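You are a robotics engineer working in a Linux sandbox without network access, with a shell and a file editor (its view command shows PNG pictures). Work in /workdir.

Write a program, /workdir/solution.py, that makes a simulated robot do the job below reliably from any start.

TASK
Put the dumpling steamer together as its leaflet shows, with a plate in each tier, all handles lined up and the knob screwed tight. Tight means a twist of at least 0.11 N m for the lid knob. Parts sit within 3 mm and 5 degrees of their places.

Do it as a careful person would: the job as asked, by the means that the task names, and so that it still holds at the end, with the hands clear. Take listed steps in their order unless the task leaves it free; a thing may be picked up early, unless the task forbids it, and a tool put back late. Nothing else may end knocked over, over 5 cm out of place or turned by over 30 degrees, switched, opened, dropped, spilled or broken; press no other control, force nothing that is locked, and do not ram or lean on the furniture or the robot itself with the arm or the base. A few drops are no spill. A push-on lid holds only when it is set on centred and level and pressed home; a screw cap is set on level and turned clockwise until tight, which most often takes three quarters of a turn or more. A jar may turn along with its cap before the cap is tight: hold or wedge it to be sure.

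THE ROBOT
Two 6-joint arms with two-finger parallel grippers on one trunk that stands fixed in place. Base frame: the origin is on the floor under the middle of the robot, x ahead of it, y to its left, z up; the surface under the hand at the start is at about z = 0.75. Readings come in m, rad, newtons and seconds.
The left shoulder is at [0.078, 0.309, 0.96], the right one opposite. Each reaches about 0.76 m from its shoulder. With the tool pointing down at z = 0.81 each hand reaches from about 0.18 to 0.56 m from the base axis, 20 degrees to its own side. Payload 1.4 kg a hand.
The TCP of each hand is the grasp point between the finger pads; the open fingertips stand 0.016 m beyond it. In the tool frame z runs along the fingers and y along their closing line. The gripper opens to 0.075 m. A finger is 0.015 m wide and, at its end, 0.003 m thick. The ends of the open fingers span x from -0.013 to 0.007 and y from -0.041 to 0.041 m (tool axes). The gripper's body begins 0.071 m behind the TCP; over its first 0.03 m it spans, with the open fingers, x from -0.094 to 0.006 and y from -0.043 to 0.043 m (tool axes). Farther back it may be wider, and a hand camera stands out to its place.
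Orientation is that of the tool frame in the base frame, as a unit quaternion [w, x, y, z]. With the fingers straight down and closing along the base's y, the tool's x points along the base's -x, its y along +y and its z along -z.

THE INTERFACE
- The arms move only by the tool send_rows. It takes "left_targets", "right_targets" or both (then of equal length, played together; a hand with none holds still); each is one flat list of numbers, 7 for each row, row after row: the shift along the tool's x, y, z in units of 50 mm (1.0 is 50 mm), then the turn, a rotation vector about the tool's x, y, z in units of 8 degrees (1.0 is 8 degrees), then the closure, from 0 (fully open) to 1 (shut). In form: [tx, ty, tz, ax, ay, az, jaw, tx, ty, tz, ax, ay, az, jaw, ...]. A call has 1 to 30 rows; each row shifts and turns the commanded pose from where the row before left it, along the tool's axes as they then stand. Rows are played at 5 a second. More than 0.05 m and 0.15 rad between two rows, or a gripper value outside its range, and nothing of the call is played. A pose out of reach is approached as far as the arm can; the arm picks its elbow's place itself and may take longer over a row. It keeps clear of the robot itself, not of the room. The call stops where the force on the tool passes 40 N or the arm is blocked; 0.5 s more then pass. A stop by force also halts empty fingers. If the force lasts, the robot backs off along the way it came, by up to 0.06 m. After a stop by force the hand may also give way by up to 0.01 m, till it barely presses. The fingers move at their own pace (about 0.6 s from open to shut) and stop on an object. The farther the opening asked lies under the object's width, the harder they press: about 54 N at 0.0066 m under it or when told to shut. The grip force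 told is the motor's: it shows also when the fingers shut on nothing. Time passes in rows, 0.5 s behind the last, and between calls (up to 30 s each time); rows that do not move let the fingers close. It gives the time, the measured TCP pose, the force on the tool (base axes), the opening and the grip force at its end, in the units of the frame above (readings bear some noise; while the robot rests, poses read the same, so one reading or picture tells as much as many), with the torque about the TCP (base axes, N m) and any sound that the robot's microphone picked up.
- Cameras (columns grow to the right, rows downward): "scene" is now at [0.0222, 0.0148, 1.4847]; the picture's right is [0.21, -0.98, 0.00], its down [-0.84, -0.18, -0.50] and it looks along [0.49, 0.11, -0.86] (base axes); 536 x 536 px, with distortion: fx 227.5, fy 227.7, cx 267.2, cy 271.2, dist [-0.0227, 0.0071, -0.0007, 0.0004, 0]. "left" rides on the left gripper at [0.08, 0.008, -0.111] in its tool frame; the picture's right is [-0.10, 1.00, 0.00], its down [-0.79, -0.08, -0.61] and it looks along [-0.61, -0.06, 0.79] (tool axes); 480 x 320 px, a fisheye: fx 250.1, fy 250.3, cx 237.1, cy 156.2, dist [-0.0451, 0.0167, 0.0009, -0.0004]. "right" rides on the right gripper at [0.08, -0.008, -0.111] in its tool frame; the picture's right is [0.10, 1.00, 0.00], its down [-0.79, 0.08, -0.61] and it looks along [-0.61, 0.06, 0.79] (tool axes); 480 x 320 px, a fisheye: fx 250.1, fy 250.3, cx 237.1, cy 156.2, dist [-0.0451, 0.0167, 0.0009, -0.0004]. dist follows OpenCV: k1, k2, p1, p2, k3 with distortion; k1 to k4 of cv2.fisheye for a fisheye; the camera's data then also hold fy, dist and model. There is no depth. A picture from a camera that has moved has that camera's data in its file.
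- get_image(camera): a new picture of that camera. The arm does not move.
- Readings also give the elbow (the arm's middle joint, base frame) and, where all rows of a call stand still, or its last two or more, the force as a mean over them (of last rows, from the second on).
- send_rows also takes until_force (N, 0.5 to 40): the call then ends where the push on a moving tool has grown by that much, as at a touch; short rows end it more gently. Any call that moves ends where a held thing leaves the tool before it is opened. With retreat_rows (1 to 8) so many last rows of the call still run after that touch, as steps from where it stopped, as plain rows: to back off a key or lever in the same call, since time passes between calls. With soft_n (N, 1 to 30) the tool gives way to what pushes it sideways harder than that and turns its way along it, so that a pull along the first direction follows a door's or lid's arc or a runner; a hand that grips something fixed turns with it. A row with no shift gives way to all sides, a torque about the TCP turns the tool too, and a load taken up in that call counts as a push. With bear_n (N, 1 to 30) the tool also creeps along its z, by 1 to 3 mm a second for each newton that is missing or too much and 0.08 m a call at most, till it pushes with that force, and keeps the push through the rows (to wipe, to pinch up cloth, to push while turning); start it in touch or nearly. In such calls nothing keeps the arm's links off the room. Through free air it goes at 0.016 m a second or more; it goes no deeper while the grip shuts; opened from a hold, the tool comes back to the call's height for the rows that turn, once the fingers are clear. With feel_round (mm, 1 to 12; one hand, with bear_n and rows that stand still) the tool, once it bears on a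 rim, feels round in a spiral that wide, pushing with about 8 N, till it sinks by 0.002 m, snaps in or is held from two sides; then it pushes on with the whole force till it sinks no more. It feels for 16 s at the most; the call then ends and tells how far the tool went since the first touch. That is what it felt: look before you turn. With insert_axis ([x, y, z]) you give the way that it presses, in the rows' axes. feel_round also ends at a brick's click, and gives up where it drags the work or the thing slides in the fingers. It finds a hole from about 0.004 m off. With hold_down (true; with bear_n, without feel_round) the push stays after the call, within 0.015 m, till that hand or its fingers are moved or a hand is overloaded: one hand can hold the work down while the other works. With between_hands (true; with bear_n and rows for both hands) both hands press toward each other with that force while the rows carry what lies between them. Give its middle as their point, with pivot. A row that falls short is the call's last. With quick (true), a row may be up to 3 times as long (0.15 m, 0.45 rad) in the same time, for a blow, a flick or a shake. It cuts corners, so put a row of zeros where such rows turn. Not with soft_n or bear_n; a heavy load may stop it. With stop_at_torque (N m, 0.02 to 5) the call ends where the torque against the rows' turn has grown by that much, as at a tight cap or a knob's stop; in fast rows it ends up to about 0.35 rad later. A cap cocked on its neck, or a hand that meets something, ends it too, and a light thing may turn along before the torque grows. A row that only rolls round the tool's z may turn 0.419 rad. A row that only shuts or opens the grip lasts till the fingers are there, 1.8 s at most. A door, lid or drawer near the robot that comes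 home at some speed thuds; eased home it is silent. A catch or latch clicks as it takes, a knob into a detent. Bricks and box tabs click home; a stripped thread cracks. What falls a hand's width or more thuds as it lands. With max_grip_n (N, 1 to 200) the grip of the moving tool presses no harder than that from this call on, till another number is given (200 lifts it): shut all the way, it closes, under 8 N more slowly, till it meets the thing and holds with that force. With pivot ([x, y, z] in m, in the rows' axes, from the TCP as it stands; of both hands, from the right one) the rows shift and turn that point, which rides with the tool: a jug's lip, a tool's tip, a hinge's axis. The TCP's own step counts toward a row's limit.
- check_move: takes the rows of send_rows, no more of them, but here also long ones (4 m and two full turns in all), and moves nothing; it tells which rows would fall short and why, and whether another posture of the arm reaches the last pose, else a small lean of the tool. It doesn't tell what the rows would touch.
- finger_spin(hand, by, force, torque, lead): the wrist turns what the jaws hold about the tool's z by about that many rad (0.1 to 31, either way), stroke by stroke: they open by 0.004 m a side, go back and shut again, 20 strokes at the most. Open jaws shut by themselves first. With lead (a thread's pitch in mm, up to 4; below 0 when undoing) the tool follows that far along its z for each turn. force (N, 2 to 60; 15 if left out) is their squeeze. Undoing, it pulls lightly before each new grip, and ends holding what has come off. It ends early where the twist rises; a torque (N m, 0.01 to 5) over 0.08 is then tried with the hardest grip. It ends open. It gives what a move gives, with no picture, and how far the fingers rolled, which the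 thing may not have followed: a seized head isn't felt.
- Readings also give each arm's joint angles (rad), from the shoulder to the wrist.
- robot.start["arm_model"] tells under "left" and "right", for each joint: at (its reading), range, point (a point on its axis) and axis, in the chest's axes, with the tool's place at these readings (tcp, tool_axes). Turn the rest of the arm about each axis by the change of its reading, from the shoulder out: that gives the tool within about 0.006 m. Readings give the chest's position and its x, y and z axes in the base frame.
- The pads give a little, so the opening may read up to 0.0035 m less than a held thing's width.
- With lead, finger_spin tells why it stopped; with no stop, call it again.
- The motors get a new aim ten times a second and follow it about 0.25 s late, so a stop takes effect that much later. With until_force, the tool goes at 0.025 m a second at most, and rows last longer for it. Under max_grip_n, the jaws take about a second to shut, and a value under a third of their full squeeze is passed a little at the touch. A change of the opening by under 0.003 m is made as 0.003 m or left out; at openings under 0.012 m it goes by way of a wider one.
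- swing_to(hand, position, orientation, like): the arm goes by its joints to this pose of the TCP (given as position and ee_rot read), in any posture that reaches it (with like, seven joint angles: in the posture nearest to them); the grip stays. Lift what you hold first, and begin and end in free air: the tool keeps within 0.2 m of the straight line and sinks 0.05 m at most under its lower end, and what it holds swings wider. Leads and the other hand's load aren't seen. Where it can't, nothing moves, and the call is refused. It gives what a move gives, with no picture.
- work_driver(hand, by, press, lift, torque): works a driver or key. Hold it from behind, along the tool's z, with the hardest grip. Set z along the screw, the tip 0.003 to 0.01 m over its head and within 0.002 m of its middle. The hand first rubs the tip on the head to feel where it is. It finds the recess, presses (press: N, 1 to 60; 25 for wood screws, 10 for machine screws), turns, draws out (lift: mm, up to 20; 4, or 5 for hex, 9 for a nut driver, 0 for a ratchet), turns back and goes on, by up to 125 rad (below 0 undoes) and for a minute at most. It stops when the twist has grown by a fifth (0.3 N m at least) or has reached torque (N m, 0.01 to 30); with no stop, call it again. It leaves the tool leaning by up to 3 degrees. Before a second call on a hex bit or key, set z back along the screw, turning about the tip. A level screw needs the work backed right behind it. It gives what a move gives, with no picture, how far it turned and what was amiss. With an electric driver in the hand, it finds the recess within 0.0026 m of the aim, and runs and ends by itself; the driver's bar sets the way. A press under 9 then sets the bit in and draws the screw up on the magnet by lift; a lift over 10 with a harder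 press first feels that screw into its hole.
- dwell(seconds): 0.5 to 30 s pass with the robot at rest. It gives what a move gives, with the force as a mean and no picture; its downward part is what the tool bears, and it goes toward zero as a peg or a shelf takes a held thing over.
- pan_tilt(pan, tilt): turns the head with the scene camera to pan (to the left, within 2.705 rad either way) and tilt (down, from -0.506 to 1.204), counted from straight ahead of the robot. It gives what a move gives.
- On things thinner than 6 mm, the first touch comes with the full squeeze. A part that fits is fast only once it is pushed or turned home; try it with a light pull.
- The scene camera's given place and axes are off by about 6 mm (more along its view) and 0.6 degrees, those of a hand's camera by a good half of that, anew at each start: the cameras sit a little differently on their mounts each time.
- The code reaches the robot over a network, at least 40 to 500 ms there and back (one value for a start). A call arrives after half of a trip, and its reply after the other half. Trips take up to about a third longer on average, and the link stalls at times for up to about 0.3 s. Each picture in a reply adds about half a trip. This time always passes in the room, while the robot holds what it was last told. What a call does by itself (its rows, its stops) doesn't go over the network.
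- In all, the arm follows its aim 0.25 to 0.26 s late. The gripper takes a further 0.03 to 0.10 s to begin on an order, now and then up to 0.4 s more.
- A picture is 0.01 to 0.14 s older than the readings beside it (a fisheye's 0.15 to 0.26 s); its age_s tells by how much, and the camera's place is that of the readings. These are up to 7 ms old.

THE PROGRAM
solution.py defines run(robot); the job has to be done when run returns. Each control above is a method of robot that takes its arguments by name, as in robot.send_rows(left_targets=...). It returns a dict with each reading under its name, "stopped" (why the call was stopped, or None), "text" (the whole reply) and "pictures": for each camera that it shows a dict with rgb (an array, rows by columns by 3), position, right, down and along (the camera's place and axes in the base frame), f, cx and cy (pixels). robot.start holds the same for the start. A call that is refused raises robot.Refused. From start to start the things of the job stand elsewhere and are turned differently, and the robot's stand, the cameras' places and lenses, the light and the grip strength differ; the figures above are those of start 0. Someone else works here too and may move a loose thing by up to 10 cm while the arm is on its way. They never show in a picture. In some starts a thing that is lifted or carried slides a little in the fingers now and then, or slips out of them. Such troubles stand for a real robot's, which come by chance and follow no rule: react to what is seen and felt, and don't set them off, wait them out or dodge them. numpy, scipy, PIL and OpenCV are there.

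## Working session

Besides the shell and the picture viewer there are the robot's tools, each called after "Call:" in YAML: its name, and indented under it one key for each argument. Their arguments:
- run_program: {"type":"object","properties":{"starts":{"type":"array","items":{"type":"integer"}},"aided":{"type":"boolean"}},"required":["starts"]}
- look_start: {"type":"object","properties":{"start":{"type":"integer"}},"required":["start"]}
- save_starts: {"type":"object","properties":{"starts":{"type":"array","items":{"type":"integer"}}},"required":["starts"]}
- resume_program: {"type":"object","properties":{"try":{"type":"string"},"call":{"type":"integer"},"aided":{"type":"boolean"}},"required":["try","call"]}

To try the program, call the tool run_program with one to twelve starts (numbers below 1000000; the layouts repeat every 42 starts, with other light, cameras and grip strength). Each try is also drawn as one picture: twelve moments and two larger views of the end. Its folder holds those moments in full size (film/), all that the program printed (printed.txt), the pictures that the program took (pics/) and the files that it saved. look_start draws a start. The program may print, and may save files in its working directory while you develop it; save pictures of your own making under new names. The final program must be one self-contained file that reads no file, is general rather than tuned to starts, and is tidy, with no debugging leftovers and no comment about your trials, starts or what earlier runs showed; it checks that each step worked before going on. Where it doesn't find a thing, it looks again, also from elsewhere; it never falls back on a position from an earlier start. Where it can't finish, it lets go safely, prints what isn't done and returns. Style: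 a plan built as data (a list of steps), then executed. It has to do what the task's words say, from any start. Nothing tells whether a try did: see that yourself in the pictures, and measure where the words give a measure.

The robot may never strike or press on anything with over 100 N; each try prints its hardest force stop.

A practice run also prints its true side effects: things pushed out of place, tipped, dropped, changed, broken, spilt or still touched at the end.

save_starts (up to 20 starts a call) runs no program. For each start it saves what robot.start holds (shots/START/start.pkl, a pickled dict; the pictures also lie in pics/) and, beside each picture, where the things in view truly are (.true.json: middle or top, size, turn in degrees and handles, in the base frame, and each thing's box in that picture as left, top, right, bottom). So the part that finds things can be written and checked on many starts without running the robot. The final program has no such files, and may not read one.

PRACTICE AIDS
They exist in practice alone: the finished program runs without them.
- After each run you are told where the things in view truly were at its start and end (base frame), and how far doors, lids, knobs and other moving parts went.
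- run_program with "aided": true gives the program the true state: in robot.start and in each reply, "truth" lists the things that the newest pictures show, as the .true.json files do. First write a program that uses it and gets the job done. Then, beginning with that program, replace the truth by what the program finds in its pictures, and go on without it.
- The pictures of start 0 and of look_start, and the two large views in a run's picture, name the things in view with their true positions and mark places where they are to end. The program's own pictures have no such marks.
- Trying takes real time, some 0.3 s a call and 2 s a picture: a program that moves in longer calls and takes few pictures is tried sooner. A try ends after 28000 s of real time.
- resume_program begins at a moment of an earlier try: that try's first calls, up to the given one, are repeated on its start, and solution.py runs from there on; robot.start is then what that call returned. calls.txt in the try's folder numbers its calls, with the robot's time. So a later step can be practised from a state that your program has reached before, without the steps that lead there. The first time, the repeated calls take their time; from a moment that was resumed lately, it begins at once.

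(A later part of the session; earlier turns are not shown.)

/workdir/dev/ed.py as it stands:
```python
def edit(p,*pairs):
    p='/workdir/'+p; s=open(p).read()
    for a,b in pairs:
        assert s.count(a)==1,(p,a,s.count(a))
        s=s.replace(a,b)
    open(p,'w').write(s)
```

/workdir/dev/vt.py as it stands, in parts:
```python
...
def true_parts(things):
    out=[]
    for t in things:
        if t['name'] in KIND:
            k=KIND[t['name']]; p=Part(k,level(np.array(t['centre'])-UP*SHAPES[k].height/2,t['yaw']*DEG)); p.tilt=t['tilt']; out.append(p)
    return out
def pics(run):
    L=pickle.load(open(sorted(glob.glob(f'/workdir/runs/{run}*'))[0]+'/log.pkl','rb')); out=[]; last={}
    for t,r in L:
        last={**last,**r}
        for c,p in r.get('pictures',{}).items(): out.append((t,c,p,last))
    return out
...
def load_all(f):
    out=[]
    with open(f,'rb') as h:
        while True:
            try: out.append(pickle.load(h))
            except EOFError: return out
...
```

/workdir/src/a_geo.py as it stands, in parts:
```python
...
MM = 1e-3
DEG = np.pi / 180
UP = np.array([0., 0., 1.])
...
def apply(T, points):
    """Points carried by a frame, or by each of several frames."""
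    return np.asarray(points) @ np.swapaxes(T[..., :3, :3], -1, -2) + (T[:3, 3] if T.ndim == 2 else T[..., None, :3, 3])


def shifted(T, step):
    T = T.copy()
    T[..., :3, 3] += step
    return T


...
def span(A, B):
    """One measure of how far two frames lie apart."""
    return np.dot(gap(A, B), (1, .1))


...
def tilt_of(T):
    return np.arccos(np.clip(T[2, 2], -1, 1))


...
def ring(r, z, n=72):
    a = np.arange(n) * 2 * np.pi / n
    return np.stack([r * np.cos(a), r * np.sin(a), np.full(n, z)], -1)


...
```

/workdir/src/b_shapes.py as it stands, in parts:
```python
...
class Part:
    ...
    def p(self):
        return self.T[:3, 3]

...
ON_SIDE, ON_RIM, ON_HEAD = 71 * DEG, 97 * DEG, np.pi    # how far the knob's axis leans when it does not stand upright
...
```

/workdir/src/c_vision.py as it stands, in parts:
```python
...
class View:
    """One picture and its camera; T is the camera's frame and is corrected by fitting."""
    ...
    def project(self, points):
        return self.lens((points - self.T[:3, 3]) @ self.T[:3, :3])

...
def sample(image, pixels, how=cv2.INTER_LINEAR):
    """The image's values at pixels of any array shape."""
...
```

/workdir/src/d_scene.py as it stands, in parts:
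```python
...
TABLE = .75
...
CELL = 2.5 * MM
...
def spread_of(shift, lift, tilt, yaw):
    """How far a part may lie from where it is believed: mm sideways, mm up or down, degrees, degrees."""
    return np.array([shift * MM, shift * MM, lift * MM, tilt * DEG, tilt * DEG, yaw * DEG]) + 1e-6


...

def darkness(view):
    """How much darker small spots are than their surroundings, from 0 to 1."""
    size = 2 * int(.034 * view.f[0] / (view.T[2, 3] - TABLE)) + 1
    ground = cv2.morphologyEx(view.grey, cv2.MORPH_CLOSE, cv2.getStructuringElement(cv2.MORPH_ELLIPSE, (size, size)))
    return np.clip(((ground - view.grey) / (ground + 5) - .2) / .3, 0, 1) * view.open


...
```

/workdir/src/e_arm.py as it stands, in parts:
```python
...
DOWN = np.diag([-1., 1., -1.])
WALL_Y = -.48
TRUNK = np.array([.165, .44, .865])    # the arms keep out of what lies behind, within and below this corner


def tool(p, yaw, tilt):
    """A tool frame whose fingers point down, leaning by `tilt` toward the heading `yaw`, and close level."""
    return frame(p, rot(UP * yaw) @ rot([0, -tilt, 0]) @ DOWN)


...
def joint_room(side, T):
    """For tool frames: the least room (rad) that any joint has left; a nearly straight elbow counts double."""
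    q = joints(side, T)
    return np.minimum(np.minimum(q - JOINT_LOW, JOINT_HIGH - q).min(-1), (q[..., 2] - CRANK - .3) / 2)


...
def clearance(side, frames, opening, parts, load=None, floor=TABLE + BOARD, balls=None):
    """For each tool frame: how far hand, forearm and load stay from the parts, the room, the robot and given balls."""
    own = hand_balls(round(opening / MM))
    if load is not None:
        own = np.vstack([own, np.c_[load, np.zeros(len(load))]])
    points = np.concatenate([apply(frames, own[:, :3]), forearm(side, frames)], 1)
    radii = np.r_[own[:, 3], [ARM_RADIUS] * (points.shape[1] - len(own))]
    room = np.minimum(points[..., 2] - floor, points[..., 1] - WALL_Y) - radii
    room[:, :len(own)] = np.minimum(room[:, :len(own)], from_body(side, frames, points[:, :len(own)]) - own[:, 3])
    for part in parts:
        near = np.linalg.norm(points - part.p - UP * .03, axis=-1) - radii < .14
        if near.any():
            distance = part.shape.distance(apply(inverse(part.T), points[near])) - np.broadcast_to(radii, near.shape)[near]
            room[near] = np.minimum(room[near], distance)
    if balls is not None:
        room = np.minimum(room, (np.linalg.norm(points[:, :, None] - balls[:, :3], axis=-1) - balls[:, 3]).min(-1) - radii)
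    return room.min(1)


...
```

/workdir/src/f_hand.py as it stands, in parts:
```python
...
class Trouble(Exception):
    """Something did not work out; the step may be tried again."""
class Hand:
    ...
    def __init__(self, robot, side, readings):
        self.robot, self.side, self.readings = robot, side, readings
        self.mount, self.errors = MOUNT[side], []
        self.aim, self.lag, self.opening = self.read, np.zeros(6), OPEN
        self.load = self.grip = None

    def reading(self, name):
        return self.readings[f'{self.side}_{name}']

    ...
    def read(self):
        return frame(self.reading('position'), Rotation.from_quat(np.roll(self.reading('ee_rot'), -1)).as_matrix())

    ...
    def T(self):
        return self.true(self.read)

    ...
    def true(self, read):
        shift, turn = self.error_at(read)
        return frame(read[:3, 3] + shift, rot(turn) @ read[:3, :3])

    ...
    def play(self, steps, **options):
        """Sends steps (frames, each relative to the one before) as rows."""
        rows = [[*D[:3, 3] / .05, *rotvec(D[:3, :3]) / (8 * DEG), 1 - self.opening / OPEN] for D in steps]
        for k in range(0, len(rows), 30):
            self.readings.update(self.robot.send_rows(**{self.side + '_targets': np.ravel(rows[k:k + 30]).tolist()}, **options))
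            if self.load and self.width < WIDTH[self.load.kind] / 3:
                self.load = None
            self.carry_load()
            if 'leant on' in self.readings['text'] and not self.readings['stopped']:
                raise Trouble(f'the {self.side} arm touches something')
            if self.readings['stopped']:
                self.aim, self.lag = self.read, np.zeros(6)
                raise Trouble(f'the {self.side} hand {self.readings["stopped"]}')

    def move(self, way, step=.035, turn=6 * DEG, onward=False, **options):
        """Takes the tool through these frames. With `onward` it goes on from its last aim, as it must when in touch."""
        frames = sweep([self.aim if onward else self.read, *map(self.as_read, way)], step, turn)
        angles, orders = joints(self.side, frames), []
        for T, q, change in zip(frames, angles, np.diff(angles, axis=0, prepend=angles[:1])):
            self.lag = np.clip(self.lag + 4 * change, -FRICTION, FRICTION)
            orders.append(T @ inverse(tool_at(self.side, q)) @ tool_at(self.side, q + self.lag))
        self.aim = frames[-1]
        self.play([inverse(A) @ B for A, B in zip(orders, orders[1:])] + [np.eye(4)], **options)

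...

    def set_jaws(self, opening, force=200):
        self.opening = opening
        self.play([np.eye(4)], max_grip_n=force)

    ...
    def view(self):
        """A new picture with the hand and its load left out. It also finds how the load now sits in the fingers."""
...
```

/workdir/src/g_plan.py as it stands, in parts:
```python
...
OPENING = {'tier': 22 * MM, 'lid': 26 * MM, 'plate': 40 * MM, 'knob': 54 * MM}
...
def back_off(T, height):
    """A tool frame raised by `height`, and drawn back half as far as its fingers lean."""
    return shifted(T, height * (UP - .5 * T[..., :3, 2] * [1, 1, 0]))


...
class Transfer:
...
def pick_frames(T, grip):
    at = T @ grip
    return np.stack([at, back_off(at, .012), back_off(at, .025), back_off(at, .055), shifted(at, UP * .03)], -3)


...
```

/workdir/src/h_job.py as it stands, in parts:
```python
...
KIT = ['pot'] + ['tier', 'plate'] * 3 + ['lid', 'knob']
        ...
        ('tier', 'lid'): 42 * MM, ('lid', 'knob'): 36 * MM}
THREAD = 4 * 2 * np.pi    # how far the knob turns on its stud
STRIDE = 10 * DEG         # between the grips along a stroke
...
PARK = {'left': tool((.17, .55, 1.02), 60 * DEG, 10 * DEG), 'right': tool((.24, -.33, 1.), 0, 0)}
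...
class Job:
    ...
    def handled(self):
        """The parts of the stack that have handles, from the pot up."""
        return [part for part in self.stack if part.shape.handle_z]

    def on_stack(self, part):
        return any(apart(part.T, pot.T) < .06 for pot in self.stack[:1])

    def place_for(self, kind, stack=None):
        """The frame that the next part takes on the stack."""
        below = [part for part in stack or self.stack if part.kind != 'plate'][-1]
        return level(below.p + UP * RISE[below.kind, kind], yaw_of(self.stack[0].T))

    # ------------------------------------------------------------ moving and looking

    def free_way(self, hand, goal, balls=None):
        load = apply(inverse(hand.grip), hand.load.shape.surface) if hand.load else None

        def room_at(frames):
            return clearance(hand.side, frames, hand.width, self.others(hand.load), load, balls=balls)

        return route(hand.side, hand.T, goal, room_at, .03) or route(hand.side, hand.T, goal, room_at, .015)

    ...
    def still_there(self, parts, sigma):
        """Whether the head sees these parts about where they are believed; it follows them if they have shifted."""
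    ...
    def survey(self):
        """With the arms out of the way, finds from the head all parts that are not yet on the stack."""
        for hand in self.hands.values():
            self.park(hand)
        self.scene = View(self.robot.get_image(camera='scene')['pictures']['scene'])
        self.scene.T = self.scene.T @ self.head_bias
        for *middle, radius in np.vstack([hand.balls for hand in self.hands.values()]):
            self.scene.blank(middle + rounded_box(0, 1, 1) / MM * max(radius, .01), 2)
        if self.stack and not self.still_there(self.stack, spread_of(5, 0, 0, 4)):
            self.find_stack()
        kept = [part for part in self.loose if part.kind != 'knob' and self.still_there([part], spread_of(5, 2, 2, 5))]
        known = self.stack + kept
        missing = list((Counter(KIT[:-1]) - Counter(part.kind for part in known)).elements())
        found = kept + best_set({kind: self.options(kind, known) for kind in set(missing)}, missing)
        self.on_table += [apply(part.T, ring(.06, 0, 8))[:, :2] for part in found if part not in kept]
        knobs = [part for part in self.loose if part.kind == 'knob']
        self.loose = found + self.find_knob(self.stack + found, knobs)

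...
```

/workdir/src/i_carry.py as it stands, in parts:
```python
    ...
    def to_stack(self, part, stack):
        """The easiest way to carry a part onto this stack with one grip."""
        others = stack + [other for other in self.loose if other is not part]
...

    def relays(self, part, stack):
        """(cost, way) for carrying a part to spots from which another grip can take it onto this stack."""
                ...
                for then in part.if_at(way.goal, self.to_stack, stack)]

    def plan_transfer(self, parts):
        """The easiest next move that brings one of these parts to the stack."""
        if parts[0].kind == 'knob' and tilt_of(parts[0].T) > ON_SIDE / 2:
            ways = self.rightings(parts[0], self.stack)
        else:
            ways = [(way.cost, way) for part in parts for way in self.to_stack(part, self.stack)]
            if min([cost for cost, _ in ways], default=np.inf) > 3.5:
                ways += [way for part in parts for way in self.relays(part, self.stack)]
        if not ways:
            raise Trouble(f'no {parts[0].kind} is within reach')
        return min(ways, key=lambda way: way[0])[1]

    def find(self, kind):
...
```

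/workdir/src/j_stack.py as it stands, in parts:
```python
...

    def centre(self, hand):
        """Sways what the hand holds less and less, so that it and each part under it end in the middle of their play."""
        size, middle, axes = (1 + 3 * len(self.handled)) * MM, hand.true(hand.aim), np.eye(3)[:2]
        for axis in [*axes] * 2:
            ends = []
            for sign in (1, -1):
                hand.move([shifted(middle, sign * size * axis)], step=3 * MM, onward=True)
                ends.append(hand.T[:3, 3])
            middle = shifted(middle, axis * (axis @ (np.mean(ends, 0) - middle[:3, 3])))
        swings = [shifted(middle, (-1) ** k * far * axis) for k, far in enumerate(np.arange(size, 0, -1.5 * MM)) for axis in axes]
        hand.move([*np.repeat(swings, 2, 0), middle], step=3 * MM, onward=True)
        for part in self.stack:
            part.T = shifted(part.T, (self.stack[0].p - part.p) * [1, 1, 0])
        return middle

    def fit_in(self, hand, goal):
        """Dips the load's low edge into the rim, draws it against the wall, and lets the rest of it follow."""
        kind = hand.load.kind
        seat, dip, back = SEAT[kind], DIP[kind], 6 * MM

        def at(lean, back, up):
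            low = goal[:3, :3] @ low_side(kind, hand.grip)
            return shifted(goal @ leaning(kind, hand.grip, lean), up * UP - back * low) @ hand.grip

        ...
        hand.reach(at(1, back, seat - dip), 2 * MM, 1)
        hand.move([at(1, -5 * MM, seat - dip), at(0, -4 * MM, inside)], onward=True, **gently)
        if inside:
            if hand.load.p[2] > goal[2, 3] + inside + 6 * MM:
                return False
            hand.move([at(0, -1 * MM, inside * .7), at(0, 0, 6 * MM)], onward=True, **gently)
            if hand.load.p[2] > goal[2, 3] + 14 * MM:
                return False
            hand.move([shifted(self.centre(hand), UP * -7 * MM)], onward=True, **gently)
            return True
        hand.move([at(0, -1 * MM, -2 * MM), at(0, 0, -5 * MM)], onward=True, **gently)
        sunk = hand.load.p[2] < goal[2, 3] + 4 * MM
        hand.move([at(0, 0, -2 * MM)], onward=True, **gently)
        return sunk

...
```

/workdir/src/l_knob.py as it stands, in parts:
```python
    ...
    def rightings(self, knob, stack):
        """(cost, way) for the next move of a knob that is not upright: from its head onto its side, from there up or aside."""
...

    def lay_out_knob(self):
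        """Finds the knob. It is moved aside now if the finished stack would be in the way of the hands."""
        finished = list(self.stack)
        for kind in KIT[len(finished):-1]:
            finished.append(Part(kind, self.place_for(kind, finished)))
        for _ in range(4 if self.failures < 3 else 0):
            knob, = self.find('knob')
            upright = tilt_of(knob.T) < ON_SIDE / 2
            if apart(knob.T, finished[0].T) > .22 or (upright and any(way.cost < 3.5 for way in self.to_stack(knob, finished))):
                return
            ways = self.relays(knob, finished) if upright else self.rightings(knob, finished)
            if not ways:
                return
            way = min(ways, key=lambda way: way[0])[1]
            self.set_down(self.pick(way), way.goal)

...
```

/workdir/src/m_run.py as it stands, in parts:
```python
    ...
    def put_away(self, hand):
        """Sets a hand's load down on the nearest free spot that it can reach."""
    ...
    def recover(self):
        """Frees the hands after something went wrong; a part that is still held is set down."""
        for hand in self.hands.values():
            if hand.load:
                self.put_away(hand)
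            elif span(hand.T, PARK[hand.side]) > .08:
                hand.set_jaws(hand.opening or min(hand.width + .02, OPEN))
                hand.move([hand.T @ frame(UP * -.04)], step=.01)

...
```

```bash
cd /workdir; cat > /tmp/e.py <<'EOF'
exec(open('dev/ed.py').read())
s=open('src/j_stack.py').read()
a=s.index('    def centre('); b=s.index('    def fit_in(')
s=s[:a]+'''    def centre(self, hand, play):
        """Centres what the hand holds, and the parts under it, over the pot; `play` is how far it can shift each way.

        It feels for the ends of that play. Each shorter swing then leaves one more part in the middle."""
        middle, axes = hand.T[:3, 3], np.eye(3)[:2]
        for axis in [*axes] * 2:
            aim, ends = hand.true(hand.aim), []
            for sign in (1, -1):
                hand.move([shifted(aim, axis * (axis @ (middle - aim[:3, 3]) + sign * (1.7 * play + 5 * MM)))], step=3 * MM, onward=True)
                ends.append(hand.T[:3, 3])
            middle = middle + axis * (axis @ (np.mean(ends, 0) - middle))
            for k, far in enumerate(np.arange(play - PLAY, PLAY / 2, -PLAY)):
                hand.creep(middle + (-1) ** k * 1.2 * far * axis)
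            hand.creep(middle)
        for part in self.stack:
            part.T = shifted(part.T, (self.stack[0].p - part.p) * [1, 1, 0])

'''+s[b:]
open('src/j_stack.py','w').write(s)
edit('src/j_stack.py',("""            hand.move([shifted(self.centre(hand), UP * -7 * MM)], onward=True, **gently)
""","""            self.centre(hand, PLAY * len(self.handled) + .5 * MM)
            hand.move([shifted(hand.true(hand.aim), UP * (goal[2, 3] - hand.load.p[2]))], onward=True, **gently)
"""))
edit('src/l_knob.py',("        self.centre(hand)\n","        self.centre(hand, PLAY * len(self.handled[1:]))\n"))
edit('src/h_job.py',("THREAD = 4","PLAY = 1.75 * MM          # how far a tier or the lid can shift each way in the rim below it\nTHREAD = 4"),
("""        if self.stack and not self.still_there(self.stack, spread_of(5, 0, 0, 4)):
""","""        Room.wall = wall_in(self.scene)
        if self.stack and not self.still_there(self.stack, spread_of(5, 0, 0, 4)):
"""))
edit('src/f_hand.py',("""    def set_jaws(self""",'''    def creep(self, p):
        """Shifts the tool sideways to a point, against whatever it drags along."""
        for _ in range(4):
            lack = (p - self.T[:3, 3]) * [1, 1, 0]
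            if np.linalg.norm(lack) > .6 * MM:
                self.move([shifted(self.true(self.aim), lack)], step=3 * MM, onward=True)

    def retrace(self):
        """Goes back the way it came, after the arm has touched something."""
        reached = np.argmin([span(self.read, T) for T in self.trail])
        self.move([self.true(T) for T in self.trail[reached::-1]])
        self.bumped = False

    def set_jaws(self'''),
("""        self.load = self.grip = None

    def reading""","""        self.load = self.grip = None
        self.trail, self.bumped = [self.read], False

    def reading"""),
("""            if 'leant on' in self.readings['text'] and not self.readings['stopped']:
                raise Trouble(f'the {self.side} arm touches something')
""","""            if 'leant on' in self.readings['text'] and not self.bumped:
                self.bumped = True
                raise Trouble(f'the {self.side} arm touches something')
"""),
("        self.aim = frames[-1]\n","        self.trail, self.aim = frames, frames[-1]\n"))
edit('src/m_run.py',("""            if hand.load:
                self.put_away(hand)
""","""            if hand.bumped:
                hand.retrace()
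            if hand.load:
                self.put_away(hand)
"""))
edit('src/e_arm.py',("WALL_Y = -.48\n",""),
("""def tool(p, yaw, tilt):""",'''class Room:
    """What limits the arms sideways: a wall on the table's right, and low things beyond its left edge."""
    wall = -.44    # until it is measured
    table_width, beyond_height = 1.2, .08

    @classmethod
    def distance(cls, points):
        y, z = points[..., 1] - cls.wall, points[..., 2] - TABLE
        return np.minimum(y, np.maximum(cls.table_width - y, z - cls.beyond_height))


def tool(p, yaw, tilt):'''),
("points[..., 1] - WALL_Y) - radii","Room.distance(points)) - radii"))
edit('src/d_scene.py',("def darkness(view):",'''def wall_in(view):
    """The y at which the table ends against the brighter wall on its right."""
    x, y = np.meshgrid(np.arange(.5, .8, .01), np.arange(-.4, -.62, -CELL))
    shade = np.median(np.log(sample(view.grey, view.project(np.dstack([x, y, 0 * x + TABLE]))) + 10), 1)
    return y[8 + np.argmax(np.convolve(shade, np.sign(np.arange(8, -9, -1)), 'valid')), 0]


def darkness(view):'''))
EOF
python /tmp/e.py; cat > /tmp/a.py <<'EOF'
exec(open('/workdir/dev/vt.py').read())
import os
for run in sorted(os.listdir('/workdir/runs')):
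    f=f'/workdir/runs/{run}/surveys.pkl'
    if not os.path.exists(f) or int(run[:3])<12: continue
    S=load_all(f)
    if len(S)<3 or not os.path.exists(f'/workdir/runs/{run}/pics.pkl'): continue
    P={n:p for n,c,p in load_all(f'/workdir/runs/{run}/pics.pkl') if c=='scene'}
    out=[]
    for s in S[:9]:
        if s['pic'] not in P: continue
        v=View(P[s['pic']]); v.T=s['T']; out.append(f'{wall_in(v)*1e3:.0f}')
    print(run,*out)
print([(s,int(wall_in(View(pickle.load(open(f'/workdir/shots/{s}/start.pkl','rb'))['pictures']['scene']))*1e3)) for s in range(40)])
EOF
python /tmp/a.py; cat dev/x6.py
```

```text
016_start0 -458 -463 -463 -463 -463 -463 -463 -463
016_start1 -550 -558 -558 -558 -558 -558
016_start13 -495 -503 -503 -503 -503 -503 -503 -503 -503
016_start15 -458 -455 -455 -455 -455 -455 -455 -455 -455
016_start20 -503 -505 -505 -505 -505 -508 -508 -508 -505
017_start0 -455 -463 -463 -460 -463 -460 -463 -460 -463
017_start13 -495 -508 -508 -508 -508 -508 -508 -508 -508
017_start20 -503 -505 -505 -505 -505 -505 -505 -505 -505
025_start20 -503 -503 -503 -503 -503 -503 -503 -503 -503
025_start21 -513 -503 -503 -503 -503 -503 -503 -503 -503
025_start23 -445 -453 -453 -453 -453 -450 -453 -453 -453
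025_start34 -458 -460 -460 -460 -460 -460 -460 -460 -460
026_start20 -503 -505 -505 -505 -505 -505 -505 -505 -505
026_start21 -513 -503 -503 -503 -503 -503 -503 -503 -503
026_start23 -445 -450 -450 -453 -453 -450 -453 -450 -450
026_start34 -458 -458 -458 -458 -458 -458 -458 -458 -458
028_start20 -503 -505 -505 -505 -505 -505 -503 -505 -503
028_start21 -513 -503 -503 -503 -503 -503 -503 -503 -503
028_start23 -445 -453 -453 -453 -453 -453 -453 -453 -453
028_start34 -458 -458 -458 -458 -458 -458 -458 -458 -458
031_start16 -448 -455 -455 -455 -455 -455 -455 -455
031_start24 -425 -453 -453 -453 -453 -453 -453
031_start6 -510 -510 -510 -510 -510 -510 -510 -510 -510
031_start9 -463 -463 -463 -463 -463 -463 -463 -463 -463
[(0, -457), (1, -597), (2, -597), (3, -532), (4, -497), (5, -502), (6, -575), (7, -462), (8, -470), (9, -420), (10, -547), (11, -512), (12, -595), (13, -520), (14, -460), (15, -580), (16, -477), (17, -507), (18, -537), (19, -422), (20, -557), (21, -535), (22, -597), (23, -420), (24, -477), (25, -452), (26, -477), (27, -422), (28, -460), (29, -512), (30, -457), (31, -450), (32, -515), (33, -545), (34, -470), (35, -420), (36, -485), (37, -510), (38, -452), (39, -467)]
exec(open('/workdir/dev/vt.py').read())
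exec(''.join(open(f).read() for f in sorted(glob.glob('/workdir/src/*.py'))))
import time
for n in map(int,sys.argv[1:]):
    class R: start=pickle.load(open(f'/workdir/shots/{n}/start.pkl','rb'))
    j=Job(R); tr=json.load(open(f'/workdir/shots/{n}/pics/000_scene.true.json')); tr=tr['things'] if isinstance(tr,dict) else tr
    parts=true_parts(tr); j.stack=[p for p in parts if p.kind=='pot']; j.loose=[p for p in parts if p.kind!='pot']
    j.on_table=[apply(p.T,ring(.06,0,8))[:,:2] for p in parts if p.kind!='knob']; j.scene=View(R.start['pictures']['scene'])
    for s,h in j.hands.items():
        h.readings[s+'_position']=PARK[s][:3,3]; h.readings[s+'_ee_rot']=np.roll(Rotation.from_matrix(PARK[s][:3,:3]).as_quat(),1)
    ks=[p for p in j.loose if p.kind=='knob']
    if not ks: print(n,'knob not in truth'); continue
    knob=ks[0]; pl=knob_places(j.scene,j.others(knob)); rank=[i for i,p in enumerate(pl) if apart(p.T,knob.T)<.025]
    if knob.tilt>170: knob.T=resting('knob',knob.p,0,[0,np.pi,0])
    got=[]; j.travel=lambda h,T: got.append(T); gazes=[]
    def suits(gaze):
        before_table = (knob.middle + .04 * gaze)[0] > min(.2, knob.middle[0] - .01)
        return before_table and -.87 < gaze[2] < -.45 and all(gaze @ other < .85 for other in gazes)
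    ds=[]
    while len(gazes)<3 and (h:=j.go_to_look(knob.middle,.19,[knob],suits)):
        e=knob.middle-(got[-1]@h.mount)[:3,3]; gazes.append(unit(e)); ds.append(round(np.linalg.norm(e),2))
    fin=list(j.stack)
    for kind in KIT[1:-1]: fin.append(Part(kind,j.place_for(kind,fin)))
    d=apart(knob.T,fin[0].T); s=f'{n} knob {knob.p[:2]} d {d:.2f} tilt {knob.tilt} rank {rank} of {len(pl)} views {np.array(ds)}'
    if d<.22:
        c=[w.cost for w in j.to_stack(knob,fin)]; s+=f' direct {np.array(c)}'
        if not c or c[0]>3.5:
            t=time.time(); w=j.relays(knob,fin); s+=f' relays {[(round(float(c),1),x.side,x.goal[:2,3]) for c,x in sorted(w,key=lambda a:a[0])[:1]]} {time.time()-t:.0f}s'
    print(s,flush=True)
```

```bash
cd /workdir; python - <<'EOF'
exec(open('dev/ed.py').read())
edit('src/d_scene.py',('''    """The y at which the table ends against the brighter wall on its right."""''','''    """The y at which the table ends against the wall on its right; a centimetre of shadow lies before the bright wall."""'''),("'valid')), 0]\n","'valid')), 0] + .01\n"))
EOF
cat > dev/x7.py <<'EOF'
exec(open('/workdir/dev/vt.py').read())
exec(''.join(open(f).read() for f in sorted(glob.glob('/workdir/src/*.py'))))
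import time
for n in map(int,sys.argv[1:]):
    class R: start=pickle.load(open(f'/workdir/shots/{n}/start.pkl','rb'))
    j=Job(R); tr=json.load(open(f'/workdir/shots/{n}/pics/000_scene.true.json')); tr=tr['things'] if isinstance(tr,dict) else tr
    parts=true_parts(tr); j.stack=[p for p in parts if p.kind=='pot']; j.loose=[p for p in parts if p.kind!='pot']
    y=j.stack[0].p[1]; Room.wall=-.443 if y>.135 else -.493 if y>.08 else -.543
    j.on_table=[apply(p.T,ring(.06,0,8))[:,:2] for p in parts if p.kind!='knob']; j.scene=View(R.start['pictures']['scene'])
    for s,h in j.hands.items():
        h.readings[s+'_position']=PARK[s][:3,3]; h.readings[s+'_ee_rot']=np.roll(Rotation.from_matrix(PARK[s][:3,:3]).as_quat(),1)
    out=f'{n} wall {Room.wall}:'; t=time.time()
    for kind in KIT[1:-1]:
        ps=[p for p in j.loose if p.kind==kind]
        if not ps: out+=f' {kind}?'; j.stack.append(Part(kind,j.place_for(kind))); continue
        for _ in range(3):
            try: w=j.plan_transfer(ps)
            except Trouble as e: out+=f' {kind} NONE'; w=Transfer('x',ps[0],None,j.place_for(kind),True,0)
            else:
                h=j.hands[w.side]; h.readings[w.side+'_gripper_width']=OPENING[kind]
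                ok=j.free_way(h,back_off(w.part.T@w.grip,.055))
                out+=f" {kind[0]}{w.side[0].upper()}{w.cost:.1f}{'' if ok else '!NOWAY'}{'' if w.final else '>'}"
            w.part.T=w.goal; ps=[w.part]
            if w.final: break
        j.loose.remove(w.part); j.stack.append(w.part)
    print(out,f'{time.time()-t:.0f}s',flush=True)
EOF
(python dev/x7.py $(seq 0 2 39) > /tmp/o1.txt 2>&1 &) ; python dev/x7.py $(seq 1 2 39) > /tmp/o2.txt 2>&1; sleep 20; cat /tmp/o1.txt /tmp/o2.txt | sort -n
```

```text
0 wall -0.443: tL0.1 pL0.0 tL0.1 pR0.9 tL0.1 pL0.9 lL0.2 1s
1 wall -0.543: tL0.0 pL0.1 tL0.0 pR0.7 tL0.1 pR1.0 lL0.6 0s
2 wall -0.543: tL0.0 pL0.2 tL0.0 pR0.3 tL0.1 pR0.5 lL0.3 0s
3 wall -0.443: tL0.0 pL0.1 tL0.0 pL1.7 tL0.1 pR2.8 lL0.4 1s
4 wall -0.493: tL0.0 pL0.0 tL0.0 pR0.7 tL0.0 pR1.2 lL0.2 1s
5 wall -0.493: tL0.1 pL0.1 tL0.1 pR1.1 tL0.1 pR1.6 lL0.5 0s
6 wall -0.493: tL0.0 pL0.2 tL0.1 pR1.5 tL0.3 pR2.4 lL1.2 0s
7 wall -0.493: tL0.0 pL0.0 tL0.0 pR0.8 tL0.1 pR1.1 lL1.6 0s
8 wall -0.493: tL0.0 pL0.0 tL0.0 pR0.5 tL0.0 pR0.7 lL0.2 1s
9 wall -0.443: tL0.0 pL0.0 tL0.0 pL1.5 tL0.1 pL1.7 lL0.7 1s
10 wall -0.493: tL0.0 pL0.0 tL0.0 pL0.5 tL0.0 pR1.0 lL0.2 1s
11 wall -0.443: tL0.0 pL0.0 tL0.0 pL0.9 tL0.3 pL1.7 lL2.4 1s
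12 wall -0.493: tL0.0 pL0.0 tL0.0 pR0.2 tL0.0 pR0.4 lL0.2 1s
13 wall -0.493: tL0.1 pL0.0 tL0.1 pR0.2 tL0.1 pR0.4 lL0.1 1s
14 wall -0.493: tL0.0 pL0.0 tL0.0 pR0.5 tL0.0 pR0.9 lL1.1 0s
15 wall -0.443: tL0.0 pL0.2 tL0.1 pR0.1> pL0.2 tL0.2 pR0.5> pL0.3 lL1.1 3s
16 wall -0.443: tL0.0 pL0.1 tL0.0 pL1.8 tL0.1 pR2.8 lL0.4 1s
17 wall -0.493: tL0.0 pL0.0 tL0.0 pR1.1 tL0.1 pR1.5 lL1.3 0s
18 wall -0.443: tL0.1 pL0.0 tL0.1 pR1.0 tL0.1 pR1.5 lL1.2 1s
19 wall -0.443: tL0.0 pL0.0 tL0.0 pR1.8 tL0.1 pR2.8 lL0.4 0s
20 wall -0.493: tL0.1 pL0.0 tL0.1 pR0.3 tL0.2 pR0.5 lL0.2 1s
21 wall -0.493: tL0.1 pL0.1 tL0.1 pR0.4 tL0.1 pR0.6 lL0.2 0s
22 wall -0.543: tL0.1 pL0.4 tL0.2 pR1.2 tL0.4 pR1.5 lL1.1 0s
23 wall -0.443: tL0.0 pL0.0 tL0.0 pL0.7 tL0.1 pR2.8 lL0.4 1s
24 wall -0.443: tL0.0 pL0.0 tL0.0 pR1.5 tL0.2 pL2.4!NOWAY lL1.5 1s
25 wall -0.493: tL0.1 pL0.0 tL0.1 pR0.4 tL0.2 pR0.7 lL0.6 1s
26 wall -0.443: tL0.0 pL0.0 tL0.0 pL0.6 tL0.1 pR2.9 lL0.4 1s
27 wall -0.493: tL0.0 pL0.0 tL0.0 pR0.2 tL0.1 pR0.6 lL0.1 1s
28 wall -0.493: tL0.0 pL0.0 tL0.0 pR0.7 tL0.1 pR1.0 lL0.3 0s
29 wall -0.493: tL0.1 pL0.2 tL0.1 pR1.6 tL0.2 pR2.4 lL0.8 0s
30 wall -0.443: tL0.0 pL0.1 tL0.0 pR0.8 tL0.0 pR1.2 lL0.2 0s
31 wall -0.443: tL0.0 pL0.0 tL0.0 pL1.3 tL0.1 pL1.6 lL1.9 1s
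32 wall -0.493: tL0.0 pL0.0 tL0.0 pL0.5 tL0.1 pR1.0 lL0.4 1s
33 wall -0.493: tL0.0 pL0.0 tL0.0 pR0.2 tL0.0 pR0.7 lL0.1 1s
34 wall -0.443: tL0.0 pL0.0 tL0.0 pL0.7 tL0.0 pR1.5 lL0.8 1s
35 wall -0.493: tL0.0 pL0.0 tL0.0 pR0.7 tL0.0 pR1.0 lL0.2 0s
36 wall -0.443: tL0.0 pL0.0 tL0.1 pL1.1 tL0.2 pR2.0> pL0.2 lL1.1 1s
37 wall -0.493: tL0.1 pL0.0 tL0.1 pR0.4 tL0.1 pR0.7 lL0.2 1s
38 wall -0.443: tL0.0 pL0.0 tL0.0 pL1.3 tL0.1 pL1.9 lL0.4 1s
39 wall -0.443: tL0.0 pL0.0 tL0.0 pR0.7 tL0.0 pR1.2 lL0.1 1s
```

```bash
cd /workdir; python - <<'EOF'
exec(open('dev/ed.py').read())
edit('src/h_job.py',('''    # ------------------------------------------------------------ moving and looking
''','''    def stack_before(self, kind):
        """The stack as it will be when the last part of this kind is due."""
        stack = list(self.stack)
        for next_kind in KIT[len(stack):len(KIT) - 1 - KIT[::-1].index(kind)]:
            stack.append(Part(next_kind, self.place_for(next_kind, stack)))
        return stack

    # ------------------------------------------------------------ moving and looking
'''))
edit('src/l_knob.py',('''        finished = list(self.stack)
        for kind in KIT[len(finished):-1]:
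            finished.append(Part(kind, self.place_for(kind, finished)))
''','''        finished = self.stack_before('knob')
'''))
edit('src/i_carry.py',('''        """The easiest next move that brings one of these parts to the stack."""
        if parts[0].kind == 'knob' and tilt_of(parts[0].T) > ON_SIDE / 2:
            ways = self.rightings(parts[0], self.stack)
        else:
            ways = [(way.cost, way) for part in parts for way in self.to_stack(part, self.stack)]
            if min([cost for cost, _ in ways], default=np.inf) > 3.5:
                ways += [way for part in parts for way in self.relays(part, self.stack)]
        if not ways:
            raise Trouble(f'no {parts[0].kind} is within reach')
        return min(ways, key=lambda way: way[0])[1]
''','''        """The best next move that brings one of these parts to the stack. A part that would be hard to get later goes first."""
        kind = parts[0].kind
        if kind == 'knob' and tilt_of(parts[0].T) > ON_SIDE / 2:
            ways = self.rightings(parts[0], self.stack)
        else:
            ways = [(way.cost, way) for part in parts for way in self.to_stack(part, self.stack)]
            if min([cost for cost, _ in ways], default=np.inf) > 3.5:
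                ways += [way for part in parts for way in self.relays(part, self.stack)]
        later = {part: min([way.cost for way in self.to_stack(part, self.stack_before(kind))] + [4]) for part in parts}
        for _, way in sorted(ways, key=lambda way: way[0] - .9 * later[way[1].part]):
            if self.free_way(self.hands[way.side], back_off(way.part.T @ way.grip, .055)):
                return way
            self.failed.append(way.part.T @ way.grip)
        raise Trouble(f'no {kind} is within reach')
'''))
EOF
(python dev/x7.py $(seq 0 2 39) > /tmp/o1.txt 2>&1 &) ; python dev/x7.py $(seq 1 2 39) > /tmp/o2.txt 2>&1; sleep 8; cat /tmp/o1.txt /tmp/o2.txt | sort -n | cut -c1-150
```

```text
0 wall -0.443: tL0.1 pR0.7 tL0.1 pL0.0 tL0.1 pL0.9 lL0.2 1s
1 wall -0.543: tL0.0 pR0.5 tL0.0 pR0.7 tL0.1 pL0.2 lL0.6 1s
2 wall -0.543: tL0.0 pR0.2 tL0.0 pR0.3 tL0.1 pL0.2 lL0.3 1s
3 wall -0.443: tL0.0 pR1.6 tL0.0 pL0.1 tL0.1 pL1.7 lL0.4 1s
4 wall -0.493: tL0.0 pR0.5 tL0.0 pR0.7 tL0.0 pL0.0 lL0.2 1s
5 wall -0.493: tL0.1 pR0.9 tL0.1 pR1.1 tL0.1 pL0.2 lL0.5 1s
6 wall -0.493: tL0.0 pR1.2 tL0.1 pR2.0 tL0.3 pL0.4 lL1.2 1s
7 wall -0.493: tL0.0 pR0.6 tL0.0 pR0.9 tL0.1 pL0.0 lL1.6 1s
8 wall -0.493: tL0.0 pR0.4 tL0.0 pR0.5 tL0.0 pL0.0 lL0.2 1s
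9 wall -0.443: tL0.0 pL0.0 tL0.0 pL1.5 tL0.1 pL1.7 lL0.7 1s
10 wall -0.493: tL0.0 pR0.5 tL0.0 pL0.0 tL0.0 plate NONE lL0.2 2s
11 wall -0.443: tL0.0 pR1.4 tL0.0 pL0.0 tL0.3 pL0.9 lL2.4 1s
12 wall -0.493: tL0.0 pR0.2 tL0.0 pR0.2 tL0.0 pL0.0 lL0.2 1s
13 wall -0.493: tL0.1 pR0.2 tL0.1 pR0.2 tL0.1 pL0.0 lL0.1 1s
14 wall -0.493: tL0.0 pR0.4 tL0.0 pR0.5 tL0.0 pL0.0 lL1.1 1s
15 wall -0.443: tL0.0 pR3.5 tL0.1 pL0.2 tL0.2 pR0.1> pL0.3 lL1.1 2s
16 wall -0.443: tL0.0 pR1.6 tL0.0 pL0.1 tL0.1 pL1.8 lL0.4 1s
17 wall -0.493: tL0.0 pR0.9 tL0.0 pR1.1 tL0.1 pL0.1 lL1.3 1s
18 wall -0.443: tL0.1 pR0.7 tL0.1 pR1.0 tL0.1 pL0.0 lL1.2 1s
19 wall -0.443: tL0.0 pR1.6 tL0.0 pR1.8 tL0.1 pL0.0 lL0.4 1s
20 wall -0.493: tL0.1 pR0.2 tL0.1 pR0.3 tL0.2 pL0.0 lL0.2 1s
21 wall -0.493: tL0.1 pR0.2 tL0.1 pR0.4 tL0.1 pL0.1 lL0.2 2s
22 wall -0.543: tL0.1 pR1.0 tL0.2 pR1.2 tL0.4 pL0.6 lL1.1 1s
23 wall -0.443: tL0.0 pR1.6 tL0.0 pL0.0 tL0.1 pL0.7 lL0.4 1s
24 wall -0.443: tL0.2 pR1.3 tL0.0 pL0.0 tL0.1 plate NONE lL1.5 2s
25 wall -0.493: tL0.2 pR0.3 tL0.1 pR0.4 tL0.1 pL0.0 lL0.6 1s
26 wall -0.443: tL0.0 pR1.6 tL0.0 pL0.0 tL0.1 pL0.6 lL0.4 1s
27 wall -0.493: tL0.0 pR0.3 tL0.0 pR0.2 tL0.1 pL0.0 lL0.1 1s
28 wall -0.493: tL0.0 pR0.5 tL0.0 pR0.7 tL0.1 pL0.0 lL0.3 1s
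29 wall -0.493: tL0.1 pR1.5 tL0.1 pR1.6 tL0.2 pL0.4 lL0.8 1s
30 wall -0.443: tL0.0 pR0.7 tL0.0 pR0.8 tL0.0 pL0.1 lL0.2 1s
31 wall -0.443: tL0.0 pL0.0 tL0.0 pL1.3 tL0.1 pL1.6 lL1.9 1s
32 wall -0.493: tL0.1 pR0.5 tL0.0 pL0.0 tL0.0 plate NONE lL0.4 2s
33 wall -0.493: tL0.0 pR0.3 tL0.0 pR0.2 tL0.0 pL0.0 lL0.1 1s
34 wall -0.443: tL0.0 pR0.9 tL0.0 pL0.0 tL0.0 pL0.7 lL0.8 1s
35 wall -0.493: tL0.0 pR0.5 tL0.0 pR0.7 tL0.0 pL0.0 lL0.2 1s
36 wall -0.443: tL0.0 pL0.0 tL0.1 pL1.1 tL0.2 pR2.0> pL0.2 lL1.1 2s
37 wall -0.493: tL0.1 pR0.3 tL0.1 pR0.4 tL0.1 pL0.0 lL0.2 1s
38 wall -0.443: tL0.0 pR1.5 tL0.0 pL0.0 tL0.1 pL1.3!NOWAY lL0.4 2s
39 wall -0.443: tL0.0 pR0.5 tL0.0 pR0.7 tL0.0 pL0.0 lL0.1 1s
```

```bash
cd /workdir; cat > /tmp/a.py <<'EOF'
exec(open('/workdir/dev/vt.py').read())
exec(''.join(open(f).read() for f in sorted(glob.glob('/workdir/src/*.py'))))
for n in (10,24,32,38,3,9,16,31,0,11,34,26,23,36):
    class R: start=pickle.load(open(f'/workdir/shots/{n}/start.pkl','rb'))
    j=Job(R); tr=json.load(open(f'/workdir/shots/{n}/pics/000_scene.true.json')); tr=tr['things'] if isinstance(tr,dict) else tr
    parts=true_parts(tr); j.stack=[p for p in parts if p.kind=='pot']; j.loose=[p for p in parts if p.kind in('plate','lid','knob')]
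    y=j.stack[0].p[1]; Room.wall=-.443 if y>.135 else -.493 if y>.08 else -.543
    for s,h in j.hands.items():
        h.readings[s+'_position']=PARK[s][:3,3]; h.readings[s+'_ee_rot']=np.roll(Rotation.from_matrix(PARK[s][:3,:3]).as_quat(),1); h.readings[s+'_gripper_width']=.04
    j.stack=j.stack_before('plate')
    for p in j.loose:
        if p.kind!='plate': continue
        for w in j.to_stack(p,j.stack):
            if w.side=='left' and w.cost>.3:
                F=pick_frames(p.T,w.grip); T=F[0]
                print(n,p.p[:2],f'cost {w.cost:.1f} tilt {np.arccos(-T[2,2])/DEG:.0f} yaw {np.arctan2(-T[0,1],T[1,1])/DEG:.0f}','clear',clearance('left',F,.04,j.stack,floor=0)*1e3,'joint',joint_room('left',F),bool(j.free_way(j.hands['left'],F[3])))
EOF
python /tmp/a.py
```

```text
10 [ 0.5  -0.06] cost 0.5 tilt 30 yaw -21 clear [23.92 24.69 25.73 21.84 25.77] joint [0.29 0.3  0.3  0.31 0.27] False
24 [0.64 0.06] cost 2.4 tilt 45 yaw 12 clear [ 5.18 12.79 11.84 13.76 14.63] joint [0.19 0.21 0.22 0.24 0.18] False
32 [ 0.47 -0.09] cost 0.5 tilt 30 yaw -46 clear [ 8.14  7.8   9.63 10.48 10.84] joint [0.29 0.3  0.31 0.31 0.27] False
38 [ 0.56 -0.06] cost 1.3 tilt 40 yaw -39 clear [13.94 14.66 11.2  12.2  12.41] joint [0.27 0.28 0.29 0.31 0.25] False
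38 [ 0.36 -0.27] cost 1.9 tilt 45 yaw -60 clear [90.86 88.74 86.44 81.14 90.86] joint [0.25 0.26 0.28 0.31 0.23] True
3 [ 0.6  -0.03] cost 1.7 tilt 45 yaw -22 clear [13.36 19.97 20.62 16.59 21.12] joint [0.27 0.28 0.3  0.33 0.26] True
9 [ 0.57 -0.06] cost 1.5 tilt 45 yaw -40 clear [13.65 13.4  14.33 10.   14.64] joint [0.32 0.33 0.35 0.37 0.31] False
9 [ 0.34 -0.27] cost 1.7 tilt 45 yaw -65 clear [91.42 89.62 87.68 83.2  91.42] joint [0.26 0.28 0.3  0.32 0.25] True
16 [ 0.61 -0.03] cost 1.8 tilt 45 yaw -24 clear [13.86 18.26 18.5  15.34 19.86] joint [0.26 0.27 0.29 0.32 0.24] True
31 [ 0.59 -0.04] cost 1.6 tilt 45 yaw -29 clear [13.14 13.7  14.72 10.19 14.84] joint [0.3  0.31 0.33 0.35 0.28] True
31 [ 0.41 -0.21] cost 1.3 tilt 40 yaw -53 clear [125.28 122.96 120.45 115.03 125.28] joint [0.26 0.27 0.29 0.31 0.24] True
0 [ 0.3  -0.25] cost 0.9 tilt 35 yaw -62 clear [38.42 36.81 35.06 36.26 38.42] joint [0.27 0.28 0.29 0.3  0.25] True
11 [ 0.59 -0.05] cost 1.7 tilt 45 yaw -31 clear [16.39 15.17 14.51  7.51 17.34] joint [0.26 0.28 0.3  0.32 0.25] True
11 [ 0.36 -0.21] cost 0.9 tilt 35 yaw -64 clear [108.23 106.72 105.09 103.61 108.23] joint [0.28 0.29 0.3  0.32 0.27] True
34 [ 0.26 -0.24] cost 0.7 tilt 35 yaw -65 clear [13.66 12.21 10.63 15.16 13.66] joint [0.36 0.36 0.37 0.38 0.34] True
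26 [ 0.52 -0.04] cost 0.6 tilt 30 yaw -39 clear [25.38 25.63 27.32 29.   27.18] joint [0.28 0.29 0.29 0.3  0.26] True
23 [ 0.53 -0.04] cost 0.7 tilt 35 yaw -40 clear [20.83 18.19 18.63 21.61 17.64] joint [0.33 0.34 0.35 0.36 0.31] True
36 [ 0.36 -0.23] cost 1.1 tilt 40 yaw -63 clear [104.8  103.04 101.15  97.21 104.8 ] joint [0.3  0.31 0.32 0.34 0.29] True
```

```bash
cd /workdir; python - <<'EOF'
exec(open('dev/ed.py').read())
edit('src/e_arm.py',('''    for part in parts:
        near =''','''    bulky = radii + .025 * (radii > .03)    # wrist and forearm give the parts a wider berth
    for part in parts:
        near ='''),("axis=-1) - radii < .14","axis=-1) - bulky < .14"),("np.broadcast_to(radii, near.shape)","np.broadcast_to(bulky, near.shape)"))
EOF
(python dev/x7.py $(seq 0 2 39) > /tmp/o1.txt 2>&1 &) ; python dev/x7.py $(seq 1 2 39) > /tmp/o2.txt 2>&1; sleep 8; cat /tmp/o1.txt /tmp/o2.txt | sort -n | cut -c1-150
```

```text
0 wall -0.443: tL0.1 pR0.7 tL0.1 pL0.0 tL0.1 pL0.9 lL0.2 1s
1 wall -0.543: tL0.0 pR0.5 tL0.0 pR0.7 tL0.1 pL0.2 lL0.6 1s
2 wall -0.543: tL0.0 pR0.2 tL0.0 pR0.3 tL0.1 pL0.2 lL0.3 1s
3 wall -0.443: tL0.0 pR1.6 tL0.0 pL1.7 tL0.1 pL0.1 lL0.4 1s
4 wall -0.493: tL0.0 pR0.5 tL0.0 pR0.7 tL0.0 pL0.0 lL0.2 1s
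5 wall -0.493: tL0.1 pR0.9 tL0.1 pR1.1 tL0.1 pL0.2 lL0.5 1s
6 wall -0.493: tL0.0 pR1.2 tL0.1 pR2.0 tL0.3 pL0.4 lL1.2 1s
7 wall -0.493: tL0.0 pR0.6 tL0.0 pR0.9 tL0.1 pL0.0 lL1.6 1s
8 wall -0.493: tL0.0 pR0.4 tL0.0 pR0.5 tL0.0 pL0.0 lL0.2 1s
9 wall -0.443: tL0.0 pL0.0 tL0.0 pL1.5 tL0.1 pL1.7 lL0.7 1s
10 wall -0.493: tL0.0 pR0.5 tL0.0 pL0.5 tL0.0 pL0.0 lL0.2 2s
11 wall -0.443: tL0.0 pR1.4 tL0.0 pL0.0 tL0.3 pL0.9 lL2.4 1s
12 wall -0.493: tL0.0 pR0.2 tL0.0 pR0.2 tL0.0 pL0.0 lL0.2 1s
13 wall -0.493: tL0.1 pR0.2 tL0.1 pR0.2 tL0.1 pL0.0 lL0.1 1s
14 wall -0.493: tL0.0 pR0.4 tL0.0 pR0.5 tL0.0 pL0.0 lL1.1 1s
15 wall -0.443: tL0.0 pR3.5 tL0.1 pL0.2 tL0.2 pR0.0> pL0.3 lL1.1 3s
16 wall -0.443: tL0.0 pR1.6 tL0.0 pL1.8 tL0.1 pL0.1 lL0.4 1s
17 wall -0.493: tL0.0 pR0.9 tL0.0 pR1.1 tL0.1 pL0.1 lL1.3 1s
18 wall -0.443: tL0.1 pR0.7 tL0.1 pR1.0 tL0.1 pL0.0 lL1.2 1s
19 wall -0.443: tL0.0 pR1.6 tL0.0 pR1.8 tL0.1 pL0.0 lL0.4 1s
20 wall -0.493: tL0.1 pR0.2 tL0.1 pR0.3 tL0.2 pL0.0 lL0.2 1s
21 wall -0.493: tL0.1 pR0.2 tL0.1 pR0.4 tL0.1 pL0.1 lL0.2 2s
22 wall -0.543: tL0.1 pR1.0 tL0.2 pR1.2 tL0.4 pL0.6 lL1.1 1s
23 wall -0.443: tL0.0 pR1.6 tL0.0 pL0.0 tL0.1 pL0.7 lL0.4 1s
24 wall -0.443: tL0.2 pL2.4 tL0.0 pR1.5 tL0.1 pL0.0 lL1.5 1s
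25 wall -0.493: tL0.2 pR0.3 tL0.1 pR0.4 tL0.1 pL0.0 lL0.6 1s
26 wall -0.443: tL0.0 pR1.6 tL0.0 pL0.0 tL0.1 pL0.6 lL0.4 1s
27 wall -0.493: tL0.0 pR0.3 tL0.0 pR0.2 tL0.1 pL0.0 lL0.1 1s
28 wall -0.493: tL0.0 pR0.5 tL0.0 pR0.7 tL0.1 pL0.0 lL0.3 1s
29 wall -0.493: tL0.1 pR1.5 tL0.1 pR1.6 tL0.2 pL0.4 lL0.8 1s
30 wall -0.443: tL0.0 pR0.7 tL0.0 pR0.8 tL0.0 pL0.1 lL0.2 1s
31 wall -0.443: tL0.0 pR1.6 tL0.0 pL0.0 tL0.1 pL1.3 lL1.9 1s
32 wall -0.493: tL0.1 pR0.5 tL0.0 pL0.0 tL0.0 plate NONE lL0.4 1s
33 wall -0.493: tL0.0 pR0.3 tL0.0 pR0.2 tL0.0 pL0.0 lL0.1 1s
34 wall -0.443: tL0.0 pR0.9 tL0.0 pL0.0 tL0.0 pL0.7 lL0.8 1s
35 wall -0.493: tL0.0 pR0.5 tL0.0 pR0.7 tL0.0 pL0.0 lL0.2 1s
36 wall -0.443: tL0.0 pL0.0 tL0.1 pL1.1 tL0.2 pR2.0> pL0.4 lL1.1 2s
37 wall -0.493: tL0.1 pR0.3 tL0.1 pR0.4 tL0.1 pL0.0 lL0.2 1s
38 wall -0.443: tL0.0 pR1.5 tL0.0 pL0.0 tL0.1 pL1.3 lL0.4 1s
39 wall -0.443: tL0.0 pR0.5 tL0.0 pR0.7 tL0.0 pL0.0 lL0.1 1s
```

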